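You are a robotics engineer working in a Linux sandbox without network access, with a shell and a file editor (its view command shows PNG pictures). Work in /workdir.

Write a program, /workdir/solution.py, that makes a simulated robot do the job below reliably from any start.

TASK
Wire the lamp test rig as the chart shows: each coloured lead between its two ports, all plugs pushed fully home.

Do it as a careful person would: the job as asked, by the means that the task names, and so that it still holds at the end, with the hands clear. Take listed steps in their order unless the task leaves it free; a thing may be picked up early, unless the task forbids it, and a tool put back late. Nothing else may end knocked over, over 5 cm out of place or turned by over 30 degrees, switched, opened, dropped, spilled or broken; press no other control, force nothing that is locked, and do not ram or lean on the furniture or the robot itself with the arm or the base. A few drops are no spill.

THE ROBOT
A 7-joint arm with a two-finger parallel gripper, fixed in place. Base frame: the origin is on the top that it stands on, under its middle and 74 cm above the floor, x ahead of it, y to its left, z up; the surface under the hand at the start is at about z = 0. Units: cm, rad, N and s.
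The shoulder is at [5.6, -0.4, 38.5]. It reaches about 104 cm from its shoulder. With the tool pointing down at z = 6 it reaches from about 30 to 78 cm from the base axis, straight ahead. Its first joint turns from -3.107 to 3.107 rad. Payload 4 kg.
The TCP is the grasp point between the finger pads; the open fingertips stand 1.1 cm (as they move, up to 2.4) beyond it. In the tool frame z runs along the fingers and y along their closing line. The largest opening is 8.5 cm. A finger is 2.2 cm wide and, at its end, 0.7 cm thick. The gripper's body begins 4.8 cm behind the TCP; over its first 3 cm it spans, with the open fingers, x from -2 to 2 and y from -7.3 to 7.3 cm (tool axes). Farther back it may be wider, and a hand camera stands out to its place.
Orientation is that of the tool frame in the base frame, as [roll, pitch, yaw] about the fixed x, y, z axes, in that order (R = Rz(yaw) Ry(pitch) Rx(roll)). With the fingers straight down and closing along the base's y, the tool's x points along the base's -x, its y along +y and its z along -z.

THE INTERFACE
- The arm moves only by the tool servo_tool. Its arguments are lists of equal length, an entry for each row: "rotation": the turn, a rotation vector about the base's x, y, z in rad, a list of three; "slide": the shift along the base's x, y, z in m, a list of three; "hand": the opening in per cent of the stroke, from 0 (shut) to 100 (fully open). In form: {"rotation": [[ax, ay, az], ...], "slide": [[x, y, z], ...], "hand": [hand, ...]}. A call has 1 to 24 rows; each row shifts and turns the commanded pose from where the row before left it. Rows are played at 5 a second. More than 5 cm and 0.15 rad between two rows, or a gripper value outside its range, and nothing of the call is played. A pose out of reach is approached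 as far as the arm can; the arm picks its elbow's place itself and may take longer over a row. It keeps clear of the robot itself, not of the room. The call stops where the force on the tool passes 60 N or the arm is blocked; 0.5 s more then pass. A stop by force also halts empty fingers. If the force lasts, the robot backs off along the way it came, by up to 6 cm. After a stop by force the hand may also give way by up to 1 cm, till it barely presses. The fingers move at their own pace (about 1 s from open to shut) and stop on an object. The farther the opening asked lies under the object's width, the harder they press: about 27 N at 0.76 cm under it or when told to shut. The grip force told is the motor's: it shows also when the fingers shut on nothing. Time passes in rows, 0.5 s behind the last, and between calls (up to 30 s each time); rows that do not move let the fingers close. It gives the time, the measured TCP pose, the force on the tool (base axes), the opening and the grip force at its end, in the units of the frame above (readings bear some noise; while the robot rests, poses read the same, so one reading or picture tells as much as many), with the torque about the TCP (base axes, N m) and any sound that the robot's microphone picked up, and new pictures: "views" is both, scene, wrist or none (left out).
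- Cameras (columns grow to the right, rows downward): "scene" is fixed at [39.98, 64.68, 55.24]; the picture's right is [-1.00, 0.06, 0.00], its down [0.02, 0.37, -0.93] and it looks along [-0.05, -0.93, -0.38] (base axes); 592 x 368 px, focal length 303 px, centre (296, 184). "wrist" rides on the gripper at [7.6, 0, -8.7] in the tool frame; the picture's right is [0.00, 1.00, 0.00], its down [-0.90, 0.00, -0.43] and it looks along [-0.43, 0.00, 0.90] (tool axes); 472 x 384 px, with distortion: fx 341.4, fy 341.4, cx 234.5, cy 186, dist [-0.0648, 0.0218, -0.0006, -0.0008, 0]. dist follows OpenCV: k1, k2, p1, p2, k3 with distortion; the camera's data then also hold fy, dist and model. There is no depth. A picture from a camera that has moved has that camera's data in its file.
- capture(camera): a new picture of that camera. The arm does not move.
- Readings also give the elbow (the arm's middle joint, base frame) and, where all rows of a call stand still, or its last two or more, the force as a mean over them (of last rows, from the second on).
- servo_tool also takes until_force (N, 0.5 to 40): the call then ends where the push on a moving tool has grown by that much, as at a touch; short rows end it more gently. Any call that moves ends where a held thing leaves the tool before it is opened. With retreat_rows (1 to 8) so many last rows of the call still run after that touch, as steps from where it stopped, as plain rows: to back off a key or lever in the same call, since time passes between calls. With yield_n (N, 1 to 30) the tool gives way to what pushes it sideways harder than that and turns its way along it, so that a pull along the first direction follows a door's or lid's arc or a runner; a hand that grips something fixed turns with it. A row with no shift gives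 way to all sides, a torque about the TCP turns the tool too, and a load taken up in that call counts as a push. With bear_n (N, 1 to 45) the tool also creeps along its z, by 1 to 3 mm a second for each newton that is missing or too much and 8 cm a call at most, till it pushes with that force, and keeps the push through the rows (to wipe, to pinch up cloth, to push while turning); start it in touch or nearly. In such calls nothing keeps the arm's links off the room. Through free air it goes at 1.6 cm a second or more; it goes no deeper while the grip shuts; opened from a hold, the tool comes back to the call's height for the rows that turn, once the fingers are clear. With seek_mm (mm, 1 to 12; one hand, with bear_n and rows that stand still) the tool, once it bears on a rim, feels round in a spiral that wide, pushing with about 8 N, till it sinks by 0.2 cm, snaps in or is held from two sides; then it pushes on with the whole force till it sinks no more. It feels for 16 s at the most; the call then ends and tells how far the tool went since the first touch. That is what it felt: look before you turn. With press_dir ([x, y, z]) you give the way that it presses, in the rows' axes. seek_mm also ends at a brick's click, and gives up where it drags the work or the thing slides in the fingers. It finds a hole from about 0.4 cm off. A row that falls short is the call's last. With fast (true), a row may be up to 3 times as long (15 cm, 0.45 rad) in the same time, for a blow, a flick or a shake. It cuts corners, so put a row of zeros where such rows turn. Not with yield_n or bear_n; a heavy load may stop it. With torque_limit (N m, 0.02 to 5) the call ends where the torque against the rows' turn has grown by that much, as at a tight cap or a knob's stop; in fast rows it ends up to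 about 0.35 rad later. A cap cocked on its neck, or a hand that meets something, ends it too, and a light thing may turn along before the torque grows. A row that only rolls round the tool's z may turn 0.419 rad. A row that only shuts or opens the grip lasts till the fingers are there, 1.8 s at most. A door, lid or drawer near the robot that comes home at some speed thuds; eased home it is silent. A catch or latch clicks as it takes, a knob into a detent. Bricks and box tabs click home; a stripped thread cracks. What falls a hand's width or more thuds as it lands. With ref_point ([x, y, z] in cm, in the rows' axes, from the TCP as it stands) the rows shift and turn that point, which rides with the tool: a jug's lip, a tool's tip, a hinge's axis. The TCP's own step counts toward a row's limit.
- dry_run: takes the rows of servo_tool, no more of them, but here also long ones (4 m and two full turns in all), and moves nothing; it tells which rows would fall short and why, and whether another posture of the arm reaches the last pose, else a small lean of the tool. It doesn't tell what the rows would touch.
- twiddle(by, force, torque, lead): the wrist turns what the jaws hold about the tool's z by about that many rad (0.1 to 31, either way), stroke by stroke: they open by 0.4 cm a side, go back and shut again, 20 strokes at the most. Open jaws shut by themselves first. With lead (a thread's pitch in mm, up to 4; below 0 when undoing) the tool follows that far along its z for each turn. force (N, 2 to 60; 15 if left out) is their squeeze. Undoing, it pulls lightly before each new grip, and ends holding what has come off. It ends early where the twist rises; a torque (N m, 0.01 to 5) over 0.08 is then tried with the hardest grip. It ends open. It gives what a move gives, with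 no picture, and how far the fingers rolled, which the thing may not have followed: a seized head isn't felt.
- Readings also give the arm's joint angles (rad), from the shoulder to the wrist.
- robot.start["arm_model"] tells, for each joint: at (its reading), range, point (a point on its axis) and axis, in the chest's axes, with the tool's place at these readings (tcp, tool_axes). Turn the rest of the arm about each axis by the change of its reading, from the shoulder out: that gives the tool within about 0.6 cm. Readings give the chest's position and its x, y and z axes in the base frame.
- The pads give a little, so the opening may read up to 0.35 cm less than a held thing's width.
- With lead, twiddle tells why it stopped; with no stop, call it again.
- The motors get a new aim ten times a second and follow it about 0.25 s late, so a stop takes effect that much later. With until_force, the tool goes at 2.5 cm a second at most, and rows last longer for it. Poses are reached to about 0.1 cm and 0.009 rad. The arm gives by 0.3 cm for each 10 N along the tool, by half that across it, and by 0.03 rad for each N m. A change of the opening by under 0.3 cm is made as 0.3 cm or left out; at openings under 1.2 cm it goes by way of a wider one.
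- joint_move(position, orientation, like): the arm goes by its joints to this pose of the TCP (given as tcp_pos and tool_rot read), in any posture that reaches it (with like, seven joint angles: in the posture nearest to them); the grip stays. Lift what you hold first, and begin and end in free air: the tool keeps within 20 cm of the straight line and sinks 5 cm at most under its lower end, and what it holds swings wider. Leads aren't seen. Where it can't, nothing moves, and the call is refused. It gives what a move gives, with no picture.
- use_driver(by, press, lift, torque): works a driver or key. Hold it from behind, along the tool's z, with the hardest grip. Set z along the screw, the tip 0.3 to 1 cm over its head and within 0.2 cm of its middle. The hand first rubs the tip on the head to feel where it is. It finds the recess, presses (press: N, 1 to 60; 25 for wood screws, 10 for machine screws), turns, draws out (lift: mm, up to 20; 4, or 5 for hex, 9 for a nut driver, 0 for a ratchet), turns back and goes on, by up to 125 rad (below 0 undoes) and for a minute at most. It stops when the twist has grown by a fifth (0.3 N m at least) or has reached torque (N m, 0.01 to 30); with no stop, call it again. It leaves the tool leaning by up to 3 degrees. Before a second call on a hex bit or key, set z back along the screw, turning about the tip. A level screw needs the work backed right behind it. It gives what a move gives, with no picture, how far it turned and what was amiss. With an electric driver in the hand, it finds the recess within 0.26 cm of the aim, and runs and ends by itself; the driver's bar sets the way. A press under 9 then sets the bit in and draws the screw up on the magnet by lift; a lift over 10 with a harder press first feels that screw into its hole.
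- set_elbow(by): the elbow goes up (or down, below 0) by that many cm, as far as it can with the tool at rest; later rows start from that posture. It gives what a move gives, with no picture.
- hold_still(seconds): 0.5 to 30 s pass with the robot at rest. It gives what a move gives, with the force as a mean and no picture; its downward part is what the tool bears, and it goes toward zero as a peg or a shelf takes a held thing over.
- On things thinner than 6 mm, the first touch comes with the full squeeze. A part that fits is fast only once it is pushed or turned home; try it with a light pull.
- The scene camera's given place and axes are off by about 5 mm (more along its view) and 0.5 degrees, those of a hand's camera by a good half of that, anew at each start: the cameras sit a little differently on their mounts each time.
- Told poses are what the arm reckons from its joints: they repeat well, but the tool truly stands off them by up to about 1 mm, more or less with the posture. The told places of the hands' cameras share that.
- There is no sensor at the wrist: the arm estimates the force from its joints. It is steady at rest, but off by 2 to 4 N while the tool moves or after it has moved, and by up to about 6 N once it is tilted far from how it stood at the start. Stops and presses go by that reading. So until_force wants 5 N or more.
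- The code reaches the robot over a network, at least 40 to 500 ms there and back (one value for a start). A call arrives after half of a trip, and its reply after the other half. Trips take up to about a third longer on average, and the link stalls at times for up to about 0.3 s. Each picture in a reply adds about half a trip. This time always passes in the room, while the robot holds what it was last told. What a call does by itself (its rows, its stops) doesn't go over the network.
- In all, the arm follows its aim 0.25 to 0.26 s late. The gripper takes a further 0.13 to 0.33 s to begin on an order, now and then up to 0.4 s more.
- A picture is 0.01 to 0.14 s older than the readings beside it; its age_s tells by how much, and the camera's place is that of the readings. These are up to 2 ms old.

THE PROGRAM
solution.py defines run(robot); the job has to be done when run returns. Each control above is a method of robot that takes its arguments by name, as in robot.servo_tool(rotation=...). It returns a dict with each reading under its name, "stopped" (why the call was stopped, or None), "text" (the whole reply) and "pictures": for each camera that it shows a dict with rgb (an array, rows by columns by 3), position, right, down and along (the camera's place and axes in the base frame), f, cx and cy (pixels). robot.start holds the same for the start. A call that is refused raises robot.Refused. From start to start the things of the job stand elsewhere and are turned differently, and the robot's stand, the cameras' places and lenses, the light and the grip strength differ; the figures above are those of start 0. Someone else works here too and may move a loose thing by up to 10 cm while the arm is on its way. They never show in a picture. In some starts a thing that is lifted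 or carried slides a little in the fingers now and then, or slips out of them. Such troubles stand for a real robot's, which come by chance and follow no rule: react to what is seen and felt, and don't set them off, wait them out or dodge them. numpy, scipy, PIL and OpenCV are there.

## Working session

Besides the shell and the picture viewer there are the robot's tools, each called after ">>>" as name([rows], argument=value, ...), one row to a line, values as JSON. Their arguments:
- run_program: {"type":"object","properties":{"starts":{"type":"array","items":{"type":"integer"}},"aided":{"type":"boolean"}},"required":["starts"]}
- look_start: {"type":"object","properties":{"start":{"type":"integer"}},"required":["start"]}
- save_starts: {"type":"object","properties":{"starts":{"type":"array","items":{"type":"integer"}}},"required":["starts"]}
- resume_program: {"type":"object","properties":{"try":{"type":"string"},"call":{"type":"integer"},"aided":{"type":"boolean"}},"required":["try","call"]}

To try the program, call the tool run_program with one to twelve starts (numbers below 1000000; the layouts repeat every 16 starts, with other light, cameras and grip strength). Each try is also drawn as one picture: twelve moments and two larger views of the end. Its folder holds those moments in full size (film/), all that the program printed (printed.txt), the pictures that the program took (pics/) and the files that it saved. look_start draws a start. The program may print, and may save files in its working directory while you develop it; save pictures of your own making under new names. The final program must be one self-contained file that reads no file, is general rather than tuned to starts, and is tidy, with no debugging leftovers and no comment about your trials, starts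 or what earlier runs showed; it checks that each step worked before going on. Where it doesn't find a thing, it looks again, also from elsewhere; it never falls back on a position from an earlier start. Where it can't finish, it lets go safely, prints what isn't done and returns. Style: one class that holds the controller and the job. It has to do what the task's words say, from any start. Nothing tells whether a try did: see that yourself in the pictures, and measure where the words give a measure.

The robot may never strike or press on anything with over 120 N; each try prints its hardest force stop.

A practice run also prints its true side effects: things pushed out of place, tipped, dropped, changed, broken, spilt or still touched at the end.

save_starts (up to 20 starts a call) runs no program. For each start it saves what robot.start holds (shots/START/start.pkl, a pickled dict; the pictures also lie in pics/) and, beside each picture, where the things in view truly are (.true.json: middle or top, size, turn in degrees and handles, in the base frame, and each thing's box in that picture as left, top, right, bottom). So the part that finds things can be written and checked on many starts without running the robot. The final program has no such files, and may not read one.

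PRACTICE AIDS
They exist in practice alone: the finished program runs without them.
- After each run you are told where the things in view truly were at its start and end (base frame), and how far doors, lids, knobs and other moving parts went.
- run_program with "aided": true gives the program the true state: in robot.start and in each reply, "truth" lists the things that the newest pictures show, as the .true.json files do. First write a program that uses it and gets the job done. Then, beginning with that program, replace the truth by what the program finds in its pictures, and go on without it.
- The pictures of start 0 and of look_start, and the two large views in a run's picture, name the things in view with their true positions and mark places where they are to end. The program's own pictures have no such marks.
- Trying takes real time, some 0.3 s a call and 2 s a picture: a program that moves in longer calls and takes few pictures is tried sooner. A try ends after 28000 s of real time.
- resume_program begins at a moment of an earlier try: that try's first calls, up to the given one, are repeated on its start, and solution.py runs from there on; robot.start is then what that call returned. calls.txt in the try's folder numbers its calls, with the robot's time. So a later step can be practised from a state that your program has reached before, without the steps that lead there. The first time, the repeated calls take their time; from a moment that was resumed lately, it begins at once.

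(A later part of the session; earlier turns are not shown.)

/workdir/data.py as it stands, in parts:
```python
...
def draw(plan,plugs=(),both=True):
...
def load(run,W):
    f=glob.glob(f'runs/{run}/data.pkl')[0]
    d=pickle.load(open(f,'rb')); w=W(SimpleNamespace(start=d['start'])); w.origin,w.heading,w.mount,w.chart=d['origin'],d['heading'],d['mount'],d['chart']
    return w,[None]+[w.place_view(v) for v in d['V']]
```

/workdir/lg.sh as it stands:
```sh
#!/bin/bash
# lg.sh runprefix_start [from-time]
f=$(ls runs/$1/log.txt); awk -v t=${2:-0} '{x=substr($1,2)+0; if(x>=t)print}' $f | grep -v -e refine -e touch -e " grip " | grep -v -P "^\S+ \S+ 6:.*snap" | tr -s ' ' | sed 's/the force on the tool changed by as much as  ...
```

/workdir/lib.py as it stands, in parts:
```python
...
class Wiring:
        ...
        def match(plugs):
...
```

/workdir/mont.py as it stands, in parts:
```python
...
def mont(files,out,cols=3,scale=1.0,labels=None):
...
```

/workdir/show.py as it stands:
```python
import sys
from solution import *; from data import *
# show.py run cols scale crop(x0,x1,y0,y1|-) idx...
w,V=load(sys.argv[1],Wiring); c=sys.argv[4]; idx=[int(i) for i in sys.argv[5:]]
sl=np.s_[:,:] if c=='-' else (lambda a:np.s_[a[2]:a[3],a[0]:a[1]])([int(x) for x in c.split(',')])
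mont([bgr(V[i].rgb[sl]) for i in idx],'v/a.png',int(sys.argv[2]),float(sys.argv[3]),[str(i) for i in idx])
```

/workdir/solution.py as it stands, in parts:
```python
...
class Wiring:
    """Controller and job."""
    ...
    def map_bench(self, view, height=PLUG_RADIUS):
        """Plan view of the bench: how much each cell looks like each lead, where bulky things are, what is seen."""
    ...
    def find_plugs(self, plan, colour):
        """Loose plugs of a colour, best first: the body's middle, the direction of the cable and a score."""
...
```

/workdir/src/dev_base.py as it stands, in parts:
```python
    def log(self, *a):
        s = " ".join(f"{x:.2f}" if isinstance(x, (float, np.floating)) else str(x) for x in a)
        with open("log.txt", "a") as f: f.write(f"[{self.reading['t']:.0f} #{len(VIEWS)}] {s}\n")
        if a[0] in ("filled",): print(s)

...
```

>>> run_program(starts=[15,2,3,12,13,9], aided=true)

```text
start 15: the program ran to its end; ended at 1023 s after 406 calls; force stops 0; side effects: none; picture: runs/021_start15/film.png
truly, at the start (base frame, cm): red test lead middle [18.0, 45.1, 0.3]; red banana plug middle [30.4, 31.9, 0.7], turned -5.0 degrees; red banana plug middle [4.9, 57.7, 0.7], turned 17.0 degrees; yellow test lead middle [12.6, 53.6, 0.3]; yellow banana plug middle [25.9, 41.2, 0.7], turned -105.0 degrees; yellow banana plug middle [-0.8, 65.7, 0.7], turned 44.0 degrees; green test lead middle [24.3, 62.9, 0.3]; green banana plug middle [36.5, 49.5, 0.7], turned 20.0 degrees; green banana plug middle [12.0, 76.2, 0.7], turned -9.0 degrees; blue test lead middle [15.3, 58.8, 0.3]; blue banana plug middle [27.8, 45.8, 0.7], turned -125.0 degrees; blue banana plug middle [2.7, 71.9, 0.7], turned -126.0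 degrees; black test lead middle [21.9, 58.3, 0.3]; black banana plug middle [34.7, 45.4, 0.7], turned 22.0 degrees; black banana plug middle [9.1, 71.1, 0.7], turned -7.0 degrees; address label middle [30.4, 19.8, 7.5], turned 135.0 degrees
truly, at the end (base frame, cm): red test lead middle [28.8, 47.0, 2.2]; red banana plug middle [24.9, 38.1, 4.2], turned -68.0 degrees; red banana plug middle [18.7, 44.3, 4.2], turned 135.0 degrees; yellow test lead middle [17.9, 55.5, 2.2]; yellow banana plug middle [15.7, 47.3, 4.2], turned -14.0 degrees; yellow banana plug middle [6.3, 56.7, 4.2], turned 162.0 degrees; green test lead middle [8.8, 67.8, 2.3]; green banana plug middle [3.3, 59.7, 4.2], turned -29.0 degrees; green banana plug middle [0.0, 63.0, 4.2], turned 135.0 degrees; blue test lead middle [10.4, 63.9, 2.5]; blue banana plug middle [12.5, 50.5, 4.2], turned 133.0 degrees; blue banana plug middle [-3.0, 65.9, 4.2], turned 48.0 degrees; black test lead middle [22.1, 53.4, 2.7]; black banana plug middle [22.0, 41.1, 4.2], turned -1.0 degrees; black banana plug middle [9.5, 53.5, 4.2], turned 47.0 degrees; wiring chart middle [-9.9, 36.2, 15.4], turned 137.0 degrees
filled {0: 'red', 2: 'red', 9: 'blue', 3: 'yellow', 6: 'yellow', 4: 'blue', 5: 'black', 1: 'black', 8: 'green', 7: 'green'}

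start 2: the program ran to its end; ended at 1091 s after 458 calls; force stops 0; side effects: none; picture: runs/021_start2/film.png
truly, at the start (base frame, cm): red test lead middle [59.0, -14.2, 0.3]; red banana plug middle [59.0, -32.4, 0.7], turned 12.0 degrees; red banana plug middle [59.0, 3.9, 0.7], turned 6.0 degrees; yellow test lead middle [51.5, -13.6, 0.3]; yellow banana plug middle [52.5, 4.5, 0.7], turned -36.0 degrees; green test lead middle [66.2, -15.4, 0.3]; green banana plug middle [66.0, -33.6, 0.7], turned -23.0 degrees; green banana plug middle [66.3, 2.7, 0.7], turned -52.0 degrees; blue test lead middle [55.5, -19.0, 0.3]; blue banana plug middle [55.4, -37.2, 0.7], turned -169.0 degrees; blue banana plug middle [55.7, -0.9, 0.7], turned -171.0 degrees; black test lead middle [62.2, -19.2, 0.3]; black banana plug middle [62.0, -37.3, 0.7], turned -23.0 degrees; black banana plug middle [62.4, -1.0, 0.7], turned -53.0 degrees; wiring chart middle [25.7, -18.1, 15.4], turned 84.0 degrees; address label middle [40.5, -52.5, 7.5], turned 90.0 degrees
truly, at the end (base frame, cm): red test lead middle [58.9, -29.5, 2.9]; red banana plug middle [49.6, -35.7, 4.2], turned -93.0 degrees; red banana plug middle [49.5, -26.9, 4.2], turned 87.0 degrees; yellow test lead middle [56.4, -18.5, 3.7]; yellow banana plug middle [49.6, -22.7, 4.2], turned 107.0 degrees; yellow banana plug middle [49.6, -9.3, 4.2], turned -89.0 degrees; green test lead middle [59.2, -3.3, 2.3]; green banana plug middle [49.6, -5.1, 4.2], turned 99.0 degrees; green banana plug middle [49.6, -0.5, 4.2], turned -51.0 degrees; blue test lead middle [56.0, -9.0, 2.4]; blue banana plug middle [49.6, -18.1, 4.2], turned -112.0 degrees; blue banana plug middle [49.6, 3.7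, 4.2], turned 89.0 degrees; black test lead middle [57.2, -24.9, 3.1]; black banana plug middle [49.6, -31.5, 4.2], turned 155.0 degrees; black banana plug middle [49.6, -13.9, 4.2], turned 68.0 degrees; wiring chart middle [25.7, -18.1, 15.4], turned 84.0 degrees
filled {6: 'yellow', 4: 'blue', 9: 'blue', 3: 'yellow', 5: 'black', 1: 'black', 0: 'red', 2: 'red', 8: 'green', 7: 'green'}

start 3: the program ran to its end; ended at 844 s after 262 calls; force stops 0; side effects: none; picture: runs/021_start3/film.png
truly, at the start (base frame, cm): red test lead middle [16.4, 60.0, 0.3]; red banana plug middle [29.2, 47.1, 0.7], turned 57.0 degrees; red banana plug middle [3.5, 72.8, 0.7], turned 51.0 degrees; yellow test lead middle [14.7, 52.6, 0.3]; yellow banana plug middle [27.4, 39.6, 0.7], turned -126.0 degrees; yellow banana plug middle [2.0, 65.6, 0.7], turned 11.0 degrees; green test lead middle [21.8, 65.9, 0.3]; green banana plug middle [34.5, 52.9, 0.7], turned 22.0 degrees; green banana plug middle [9.1, 78.9, 0.7], turned -8.0 degrees; blue test lead middle [16.9, 55.1, 0.3]; blue banana plug middle [29.7, 42.3, 0.7], turned -165.0 degrees; blue banana plug middle [4.0, 67.9, 0.7], turned -136.0 degrees; black test lead middle [22.8, 59.4, 0.3]; black banana plug middle [35.4, 46.4, 0.7], turned 21.0 degrees; black banana plug middle [10.2, 72.5, 0.7], turned -8.0 degrees; address label middle [30.4, 19.8, 7.5], turned 135.0 degrees
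truly, at the end (base frame, cm): red test lead middle [16.4, 60.0, 0.3]; red banana plug middle [29.2, 47.1, 0.7], turned 57.0 degrees; red banana plug middle [3.5, 72.8, 0.7], turned 51.0 degrees; yellow test lead middle [14.7, 52.6, 0.3]; yellow banana plug middle [27.4, 39.6, 0.7], turned -126.0 degrees; yellow banana plug middle [2.0, 65.6, 0.7], turned 11.0 degrees; green test lead middle [21.8, 65.9, 0.3]; green banana plug middle [34.5, 52.9, 0.7], turned 22.0 degrees; green banana plug middle [9.1, 78.9, 0.7], turned -8.0 degrees; blue test lead middle [16.9, 55.1, 0.3]; blue banana plug middle [29.7, 42.3, 0.7], turned -165.0 degrees; blue banana plug middle [4.0, 67.9, 0.7], turned -136.0 degrees; black test lead middle [22.8, 59.4, 0.3]; black banana plug middle [35.4, 46.4, 0.7], turned 21.0 degrees; black banana plug middle [10.2, 72.5, 0.7], turned -8.0 degrees; wiring chart middle [-9.8, 35.5, 15.4], turned 140.0 degrees
filled {}

start 12: the program ran to its end; ended at 1153 s after 461 calls; force stops 0; side effects: none; picture: runs/021_start12/film.png
truly, at the start (base frame, cm): red test lead middle [43.4, 32.8, 0.3]; red banana plug middle [56.3, 20.0, 0.7], turned 45.0 degrees; red banana plug middle [30.5, 45.6, 0.7], turned 44.0 degrees; yellow test lead middle [39.6, 26.8, 0.3]; yellow banana plug middle [52.0, 13.5, 0.7], turned -128.0 degrees; yellow banana plug middle [27.2, 40.0, 0.7], turned 10.0 degrees; green test lead middle [50.6, 36.8, 0.3]; green banana plug middle [62.8, 23.4, 0.7], turned 20.0 degrees; green banana plug middle [38.3, 50.2, 0.7], turned -9.0 degrees; blue test lead middle [46.9, 25.4, 0.3]; blue banana plug middle [60.1, 13.0, 0.7], turned -122.0 degrees; blue banana plug middle [33.7, 37.9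, 0.7], turned -123.0 degrees; black test lead middle [50.7, 30.1, 0.3]; black banana plug middle [63.2, 16.9, 0.7], turned 21.0 degrees; black banana plug middle [38.1, 43.2, 0.7], turned -8.0 degrees
truly, at the end (base frame, cm): red test lead middle [57.8, 18.2, 2.2]; red banana plug middle [53.2, 9.8, 4.2], turned -43.0 degrees; red banana plug middle [47.0, 16.0, 4.2], turned 134.0 degrees; yellow test lead middle [45.9, 30.2, 2.3]; yellow banana plug middle [44.0, 19.0, 4.2], turned 135.0 degrees; yellow banana plug middle [34.5, 28.5, 4.2], turned -44.0 degrees; green test lead middle [37.1, 39.6, 2.3]; green banana plug middle [31.6, 31.4, 4.2], turned -38.0 degrees; green banana plug middle [28.3, 34.7, 4.2], turned -36.0 degrees; blue test lead middle [38.9, 35.4, 2.5]; blue banana plug middle [40.8, 22.3, 4.2], turned 147.0 degrees; blue banana plug middle [25.3, 37.7, 4.2], turned 135.0 degrees; black test lead middle [50.5, 24.7, 2.7]; black banana plug middle [50.2, 12.8, 4.2], turned -128.0 degrees; black banana plug middle [37.8, 25.2, 4.2], turned 117.0 degrees; wiring chart middle [25.9, 5.9, 15.4], turned 134.0 degrees
filled {6: 'yellow', 4: 'blue', 9: 'blue', 3: 'yellow', 5: 'black', 1: 'black', 0: 'red', 2: 'red', 8: 'green', 7: 'green'}

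start 13: the program ran to its end; ended at 887 s after 368 calls; force stops 0; side effects: none; picture: runs/021_start13/film.png
truly, at the start (base frame, cm): red test lead middle [54.0, 30.8, 0.3]; red banana plug middle [54.0, 12.7, 0.7], turned 12.0 degrees; red banana plug middle [54.0, 48.9, 0.7], turned 6.0 degrees; yellow test lead middle [47.6, 28.5, 0.3]; yellow banana plug middle [47.5, 10.4, 0.7], turned -171.0 degrees; yellow banana plug middle [47.6, 46.7, 0.7], turned -33.0 degrees; green test lead middle [61.3, 33.1, 0.3]; green banana plug middle [61.3, 15.0, 0.7], turned -23.0 degrees; green banana plug middle [61.2, 51.3, 0.7], turned -52.0 degrees; blue test lead middle [50.9, 26.4, 0.3]; blue banana plug middle [50.9, 8.3, 0.7], turned -169.0 degrees; blue banana plug middle [50.9, 44.6, 0.7], turned -170.0 degrees; black test lead middle [57.8, 29.3, 0.3]; black banana plug middle [58.3, 11.2, 0.7], turned -21.0 degrees; black banana plug middle [57.3, 47.5, 0.7], turned -50.0 degrees; wiring chart middle [19.9, 32.0, 15.4], turned 85.0 degrees
truly, at the end (base frame, cm): red test lead middle [54.1, 13.9, 2.4]; red banana plug middle [44.6, 9.3, 4.2], turned -116.0 degrees; red banana plug middle [44.6, 18.2, 4.2], turned -96.0 degrees; yellow test lead middle [48.5, 25.0, 4.2]; yellow banana plug middle [44.6, 22.3, 4.2], turned -92.0 degrees; yellow banana plug middle [44.6, 35.6, 4.2], turned 88.0 degrees; green test lead middle [54.2, 41.7, 2.3]; green banana plug middle [44.6, 39.9, 4.2], turned -104.0 degrees; green banana plug middle [44.6, 44.5, 4.2], turned 37.0 degrees; blue test lead middle [50.3, 35.3, 3.0]; blue banana plug middle [44.6, 26.9, 4.2], turned -107.0 degrees; blue banana plug middle [44.6, 48.7, 4.2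], turned 89.0 degrees; black test lead middle [52.0, 20.0, 2.9]; black banana plug middle [44.6, 13.5, 4.2], turned 118.0 degrees; black banana plug middle [44.6, 31.1, 4.2], turned -15.0 degrees; wiring chart middle [19.9, 32.0, 15.4], turned 85.0 degrees
filled {3: 'yellow', 6: 'yellow', 4: 'blue', 9: 'blue', 5: 'black', 1: 'black', 0: 'red', 2: 'red', 8: 'green', 7: 'green'}

start 9: the program ran to its end; ended at 907 s after 384 calls; force stops 0; side effects: none; picture: runs/021_start9/film.png
truly, at the start (base frame, cm): red test lead middle [14.2, 59.0, 0.3]; red banana plug middle [32.3, 59.0, 0.7], turned 102.0 degrees; red banana plug middle [-3.9, 59.0, 0.7], turned 96.0 degrees; yellow test lead middle [14.7, 51.5, 0.3]; yellow banana plug middle [32.8, 51.6, 0.7], turned -80.0 degrees; yellow banana plug middle [-3.5, 51.4, 0.7], turned 57.0 degrees; green test lead middle [15.9, 66.7, 0.3]; green banana plug middle [34.0, 67.6, 0.7], turned 70.0 degrees; green banana plug middle [-2.3, 65.8, 0.7], turned 41.0 degrees; blue test lead middle [18.0, 55.9, 0.3]; blue banana plug middle [36.1, 55.9, 0.7], turned -120.0 degrees; blue banana plug middle [-0.1, 55.9, 0.7], turned -91.0 degrees; black test lead middle [17.7, 62.1, 0.3]; black banana plug middle [35.9, 62.1, 0.7], turned 65.0 degrees; black banana plug middle [-0.5, 62.1, 0.7], turned 37.0 degrees; wiring chart middle [23.4, 26.4, 15.4], turned -177.0 degrees
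truly, at the end (base frame, cm): red test lead middle [31.6, 59.2, 2.4]; red banana plug middle [35.7, 49.6, 4.2], turned -74.0 degrees; red banana plug middle [26.9, 49.6, 4.2], turned 17.0 degrees; yellow test lead middle [16.0, 58.8, 2.4]; yellow banana plug middle [22.7, 49.6, 4.2], turned 0.0 degrees; yellow banana plug middle [9.3, 49.6, 4.2], turned 0.0 degrees; green test lead middle [3.3, 59.2, 2.2]; green banana plug middle [5.1, 49.6, 4.2], turned -102.0 degrees; green banana plug middle [0.5, 49.6, 4.2], turned 131.0 degrees; blue test lead middle [8.4, 56.8, 2.4]; blue banana plug middle [18.1, 49.6, 4.2], turned -141.0 degrees; blue banana plug middle [-3.7, 49.6, 4.2], turned 180.0 degrees; black test lead middle [23.0, 58.4, 2.7]; black banana plug middle [31.5, 49.6, 4.2], turned -94.0 degrees; black banana plug middle [13.9, 49.6, 4.2], turned 85.0 degrees; wiring chart middle [23.4, 26.4, 15.4], turned -177.0 degrees
filled {4: 'blue', 9: 'blue', 6: 'yellow', 3: 'yellow', 5: 'black', 1: 'black', 0: 'red', 2: 'red', 8: 'green', 7: 'green'}
```

```bash
cd /workdir; ./lg.sh 021_start3 | head -12; python show.py 021_start3 4 1 - 2 3 4 5 6 9 10 11
```

```text
[43 #9] chart True cal True [0.26 -0.09 0.25 0. -0. 0.]
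[64 #11] lost
[84 #13] lost
[104 #15] lost
[124 #17] lost
[143 #19] lost
[163 #21] lost
[183 #23] lost
[202 #25] lost
[222 #27] lost
[242 #29] lost
[262 #31] lost
```

View /workdir/v/a.png

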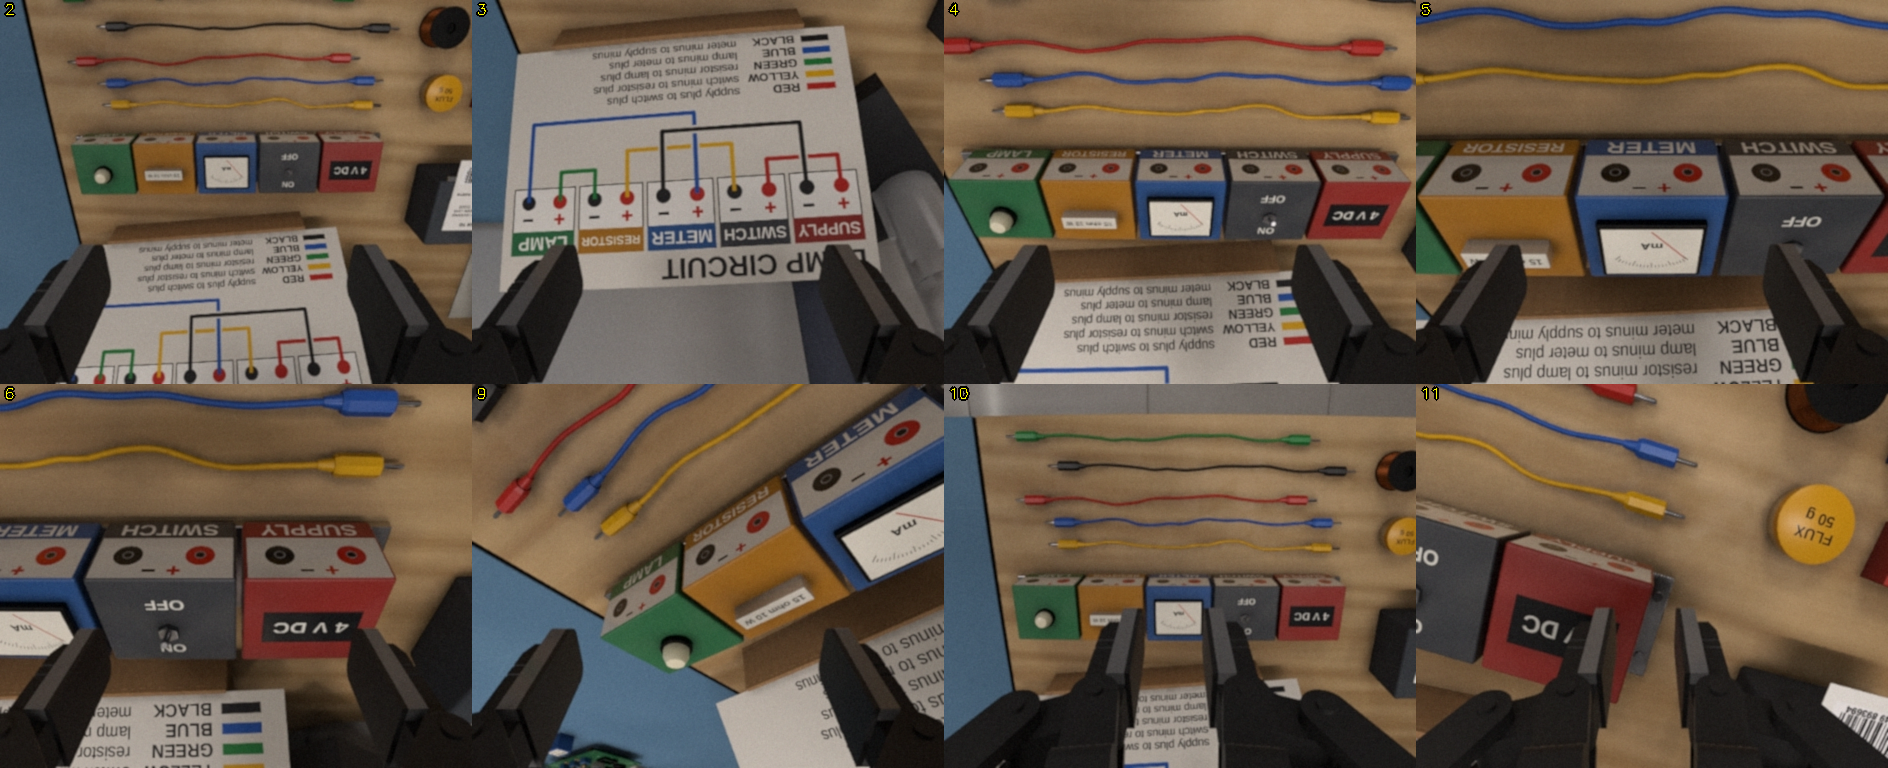

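```bash
cd /workdir && cat > t_view.py <<'E'
import sys
from solution import *; from data import *
Wiring.log=lambda s,*a:print(*a)
w,V=load(sys.argv[1],Wiring); ims=[]
for i in map(int,sys.argv[2:]):
    w.filled=V[i].filled; plan=w.map_bench(V[i]); P=[p for c in plan.colours for p in w.find_plugs(plan,c)]
    print(i,w.wood,[(p.colour,np.round(p.place[:2],1).tolist(),round(float(p.yaw),2),round(p.score,2)) for p in P]); ims+=draw(plan,P)
mont(ims,'v/a.png',2,.95)
E
python t_view.py 021_start3 10 11
```

```text
10 [ 0.2  -0.3   4.66] [('red', [10.5, 19.8], -1.54, 0.89), ('red', [10.5, -16.1], 1.6, 0.87), ('yellow', [4.3, 15.7], -1.56, 0.88), ('yellow', [3.9, -20.2], 1.56, 0.87), ('green', [18.8, 20.2], -1.56, 0.86), ('green', [18.3, -15.8], 1.6, 0.85), ('blue', [7.4, 16.0], -1.56, 0.88), ('blue', [7.4, -19.9], 1.58, 0.87), ('black', [14.4, -21.0], 1.58, 0.89), ('black', [15.0, 15.0], -1.56, 0.83), ('black', [18.6, 26.9], 3.1, 0.6), ('black', [-1.7, 27.0], -0.0, 0.57), ('black', [9.0, 27.0], -0.0, 0.56), ('black', [3.1, 27.0], -0.0, 0.56)]
11 [ 0.21 -0.29  4.75] [('red', [4.8, -37.1], 0.11, 0.61), ('yellow', [7.5, -31.4], -2.86, 0.58), ('yellow', [4.8, -32.6], 0.52, 0.58), ('yellow', [4.4, -30.0], -1.75, 0.57), ('blue', [7.5, -19.8], 1.6, 0.88)]
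```

View /workdir/v/a.png

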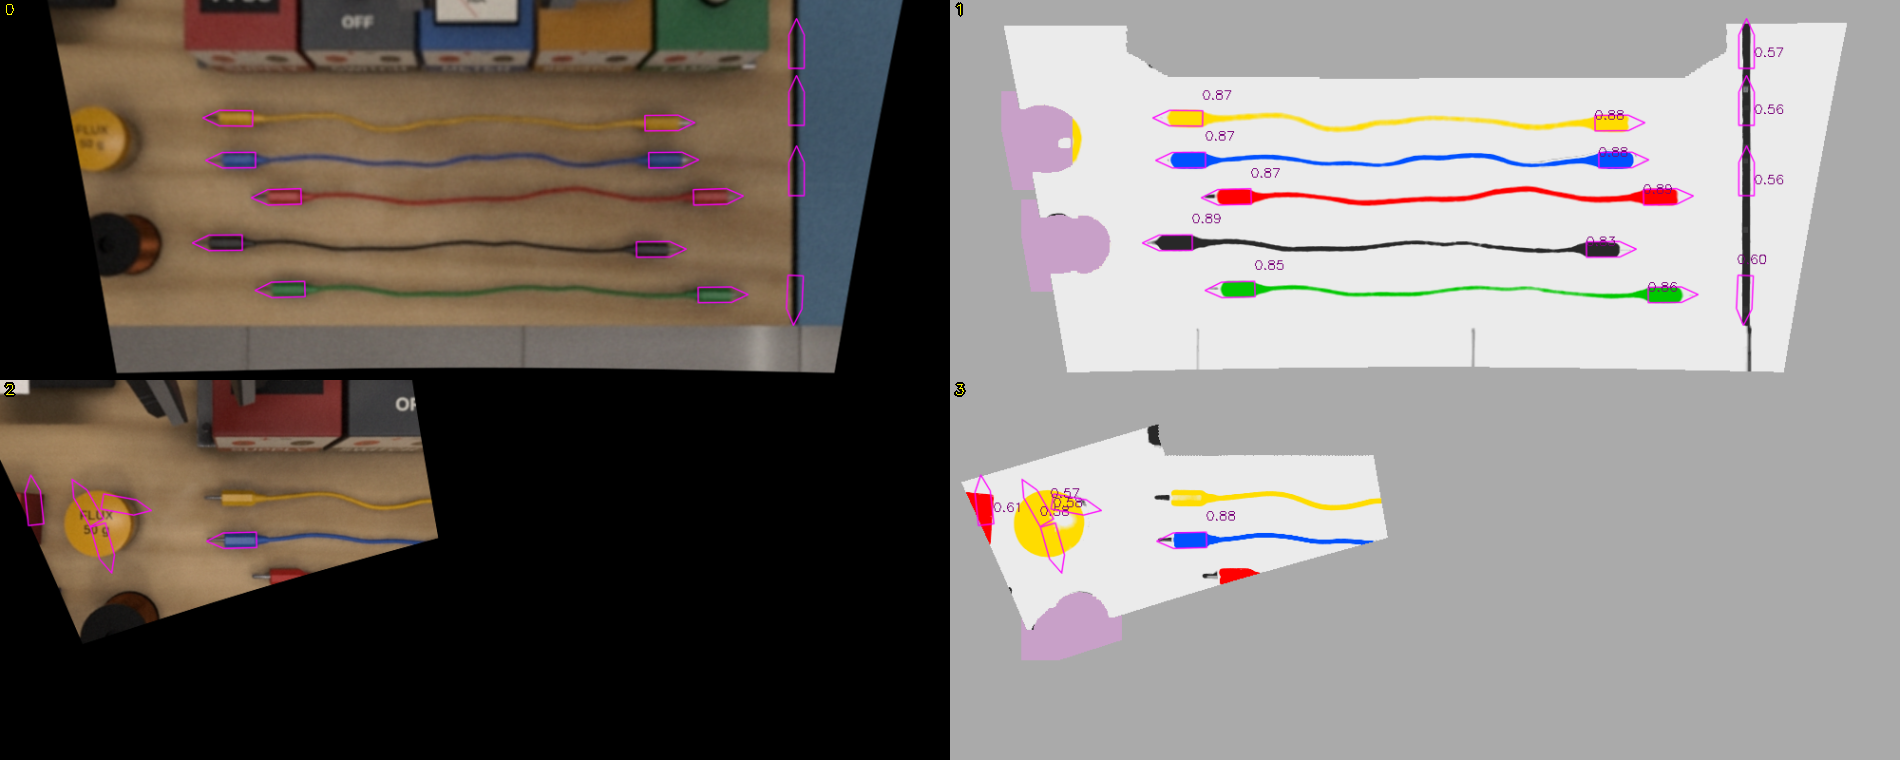

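```bash
cd /workdir && cat > sm.py <<'E'
import sys,glob,re,numpy as np
for pat in sys.argv[1:]:
  for f in sorted(glob.glob(f'runs/{pat}/log.txt')):
    out=[];H=[];M=[]
    for l in open(f):
        m=re.match(r'\[(\d+) #(\d+)\] (.*)',l); 
        if not m: continue
        t,i,s=m.groups(); s=s.strip(); nums=lambda x:[float(k) for k in re.findall(r'-?\d+\.?\d*',x)]
        if s.startswith('=='): p=s.split(); n=nums(' '.join(p[3:])); out.append(f'\n  #{i} {p[1][:3]}{p[2]}({n[0]:.0f},{n[1]:.0f},{n[3]:.1f};{n[4]:.2f})')
        elif s.startswith('HOME'): H.append(nums(s)[:3]); out.append('OK')
        elif s.startswith('held'):
            M.append(float(re.search(r'margin (\S+)',s).group(1)))
            if M[-1]<.65: out.append(f'WEAK#{i}')
        elif s.startswith('STOP'): n=nums(s[s.index('['):]); out.append(f"stop({'F' if 'as was asked' in s else s[22:45]} {n[0]:.0f},{n[1]:.0f},{n[2]:.1f})")
        elif re.match(r'\d+:',s): 
            if int(s.split('[')[0].split()[-1].split(':')[0])>22: out.append('<'+' '.join(s.split('[')[0].split()[-3:])+'>')
        elif s.split()[0] in ('refine','touch','grip','grasp','chart'): pass
        elif s.startswith('filled'): out.append(f'\n  filled {s.count(":")} t={t}')
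        elif s.split()[0] in ('park','pull','MISS','seek'): out.append(s.split()[0])
        else: out.append(s[:40])
    txt=' '.join(out); txt=re.sub(r'\n  #\d+ (\w+)\([^)]*\) OK(?= \n)',r'\1',txt)
    H=np.array(H or [[0,0,0]]); print(f.split('/')[1],'home',H.mean(0).round(2),H.std(0).round(2),'margin',min(M or [0]),txt)
E
python sm.py '021_start1*' 021_start2 021_start9
```

```text
021_start12 home [-1.42  0.01  0.01] [0.04 0.02 0.03] margin 1.04 yel6 
  #16 yel3(2,-18,0.9;0.68) pull 
  #18 yel3(9,-11,0.6;0.85) take failed 0.21 None 
  #21 yel3(9,-12,0.6;0.84) take failed 0.25 None 
  #24 yel3(9,-12,0.6;0.78) stop(F 9,-11,0.8) take failed 0.38 stopped in row 7: the f 
  #27 yel3(9,-12,0.6;0.85) stop(F 9,-12,0.8) take failed 0.30 stopped in row 8: the f 
  #30 yel3(9,-12,0.6;0.84) stop(F 9,-12,1.1) take failed 0.66 stopped in row 7: the f 
  #33 yel3(9,-12,0.6;0.84) stop(F 10,-12,0.8) take failed 0.32 stopped in row 8: the f 
  #36 yel3(9,-12,0.6;0.85) stop(F 9,-12,0.7) take failed 0.25 stopped in row 8: the f blu4 blu9 
  #49 yel3(9,-13,0.7;0.87) park yel3 bla5 bla1 
  #67 red0(11,-15,1.6;0.80) park red0 red2 gre8 gre7 
  filled 10 t=1153
021_start13 home [-1.38 -0.03  0.04] [0.03 0.03 0.02] margin 1.01 yel3 
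  #16 yel6(3,19,-1.2;0.89) park stop( the held thing left th 7,19,2.6) stop(F 7,19,1.5) yel6 blu4 blu9 bla5 bla1 
  #45 red0(10,-16,1.6;0.83) stop(F 10,-16,0.4) OK 
  #50 red2(12,9,-1.4;0.77) moved 
  #53 red2(12,9,-1.4;0.76) park red2 gre8 gre7 
  filled 10 t=886
021_start15 home [-1.47  0.02 -0.02] [0.03 0.02 0.03] margin 0.68 red0 
  #16 red2(1,8,-1.3;0.80) pull stop(F 15,-10,0.2) red2 
  #23 yel3(4,-18,1.6;0.74) park 
  #27 yel3(9,-23,1.8;0.73) park stop(F 11,-22,0.4) blu9 
  #35 blu4(9,-10,1.4;0.72) take failed 0.01 None yel3 
  #43 yel6(2,16,-1.2;0.80) pull yel6 blu4 bla5 
  #60 bla1(13,-22,1.2;0.85) <20:21/1.06 22:23/1.07 24:18/1.51> OK gre8 gre7 
  filled 10 t=1022
021_start2 home [-1.43 -0.01  0.  ] [0.06 0.04 0.04] margin 0.95 yel6 
  #16 yel3(2,-17,1.0;0.64) stuck 
  #18 yel3(2,-17,1.0;0.63) stuck 
  #20 yel3(2,-17,1.0;0.63) stuck 
  #22 yel3(2,-17,1.0;0.65) stuck 
  #24 yel3(2,-17,1.0;0.63) stuck 
  #26 yel3(2,-17,1.0;0.64) stuck 
  #28 yel3(2,-17,1.0;0.63) stuck 
  #30 yel3(2,-17,1.0;0.63) stuck 
  #32 yel3(2,-17,1.0;0.63) stuck 
  #34 blu4(7,-21,1.6;0.89) <22:21/1.02 24:22/1.03 26:19/1.52> OK blu9 
  #44 yel3(6,-7,1.1;0.82) stop(F 3,-7,3.9) <26:19/0.91 28:21/0.94 30:19/1.22> MISS stop(F 3,-7,3.9) stop( it sank and bears agai 3,-7,3.8) seek OK bla5 bla1 red0 
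  #65 red2(12,9,-1.4;0.76) park 
  #68 red2(12,6,-1.4;0.81) stop(F 5,-10,7.0) park red2 
  #78 gre8(18,18,-1.5;0.87) park gre8 gre7 
  filled 10 t=1091
021_start9 home [-1.41 -0.02  0.03] [0.06 0.04 0.04] margin 0.83 
  #11 yel3(3,-16,1.6;0.77) park blu4 blu9 
  #25 yel6(3,15,-0.9;0.88) <20:19/1.03 22:20/1.05 24:17/1.57> OK 
  #30 yel3(9,-18,1.5;0.85) stop(F 9,-18,1.3) take failed 0.81 stopped in row 6: the f 
  #33 yel3(9,-18,1.4;0.86) take failed -0.13 None 
  #36 yel3(9,-18,1.4;0.86) take failed 0.04 None lost yel3 bla5 bla1 red0 red2 gre8 gre7 
  filled 10 t=906
```

```bash
cd /workdir && ls && wc -l src/*.py && cat build.sh
```

```text
base_dev.py
build.sh
crop.py
data.py
geo.py
held.pkl
kin.py
lg.sh
lib.py
mk_held.py
mont.py
old
pics
runs
shots
show.py
sm.py
solution.py
src
start0
t_coarse.py
t_h2.py
t_h3.py
t_held.py
t_plan.py
t_plugs.py
t_ports.py
t_shape.py
t_shape2.py
t_view.py
t_x.py
t_zoom.py
truth.py
v
  144 src/00_head.py
  153 src/10_motion.py
   47 src/20_rig.py
   45 src/25_ports.py
   52 src/30_chart.py
   85 src/40_bench.py
   65 src/45_measure.py
  130 src/50_grasp.py
   87 src/60_handle.py
   84 src/70_insert.py
   87 src/80_job.py
   31 src/dev_base.py
    3 src/dev_cap.py
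   45 src/dev_collect.py
   37 src/dev_run.py
   17 src/dev_seek.py
 1112 total
#!/bin/bash
# usage: build.sh [extra tail files]
cd /workdir; cat src/[0-8]*.py > lib.py; cat lib.py "${@:-src/90_run.py}" > solution.py
```

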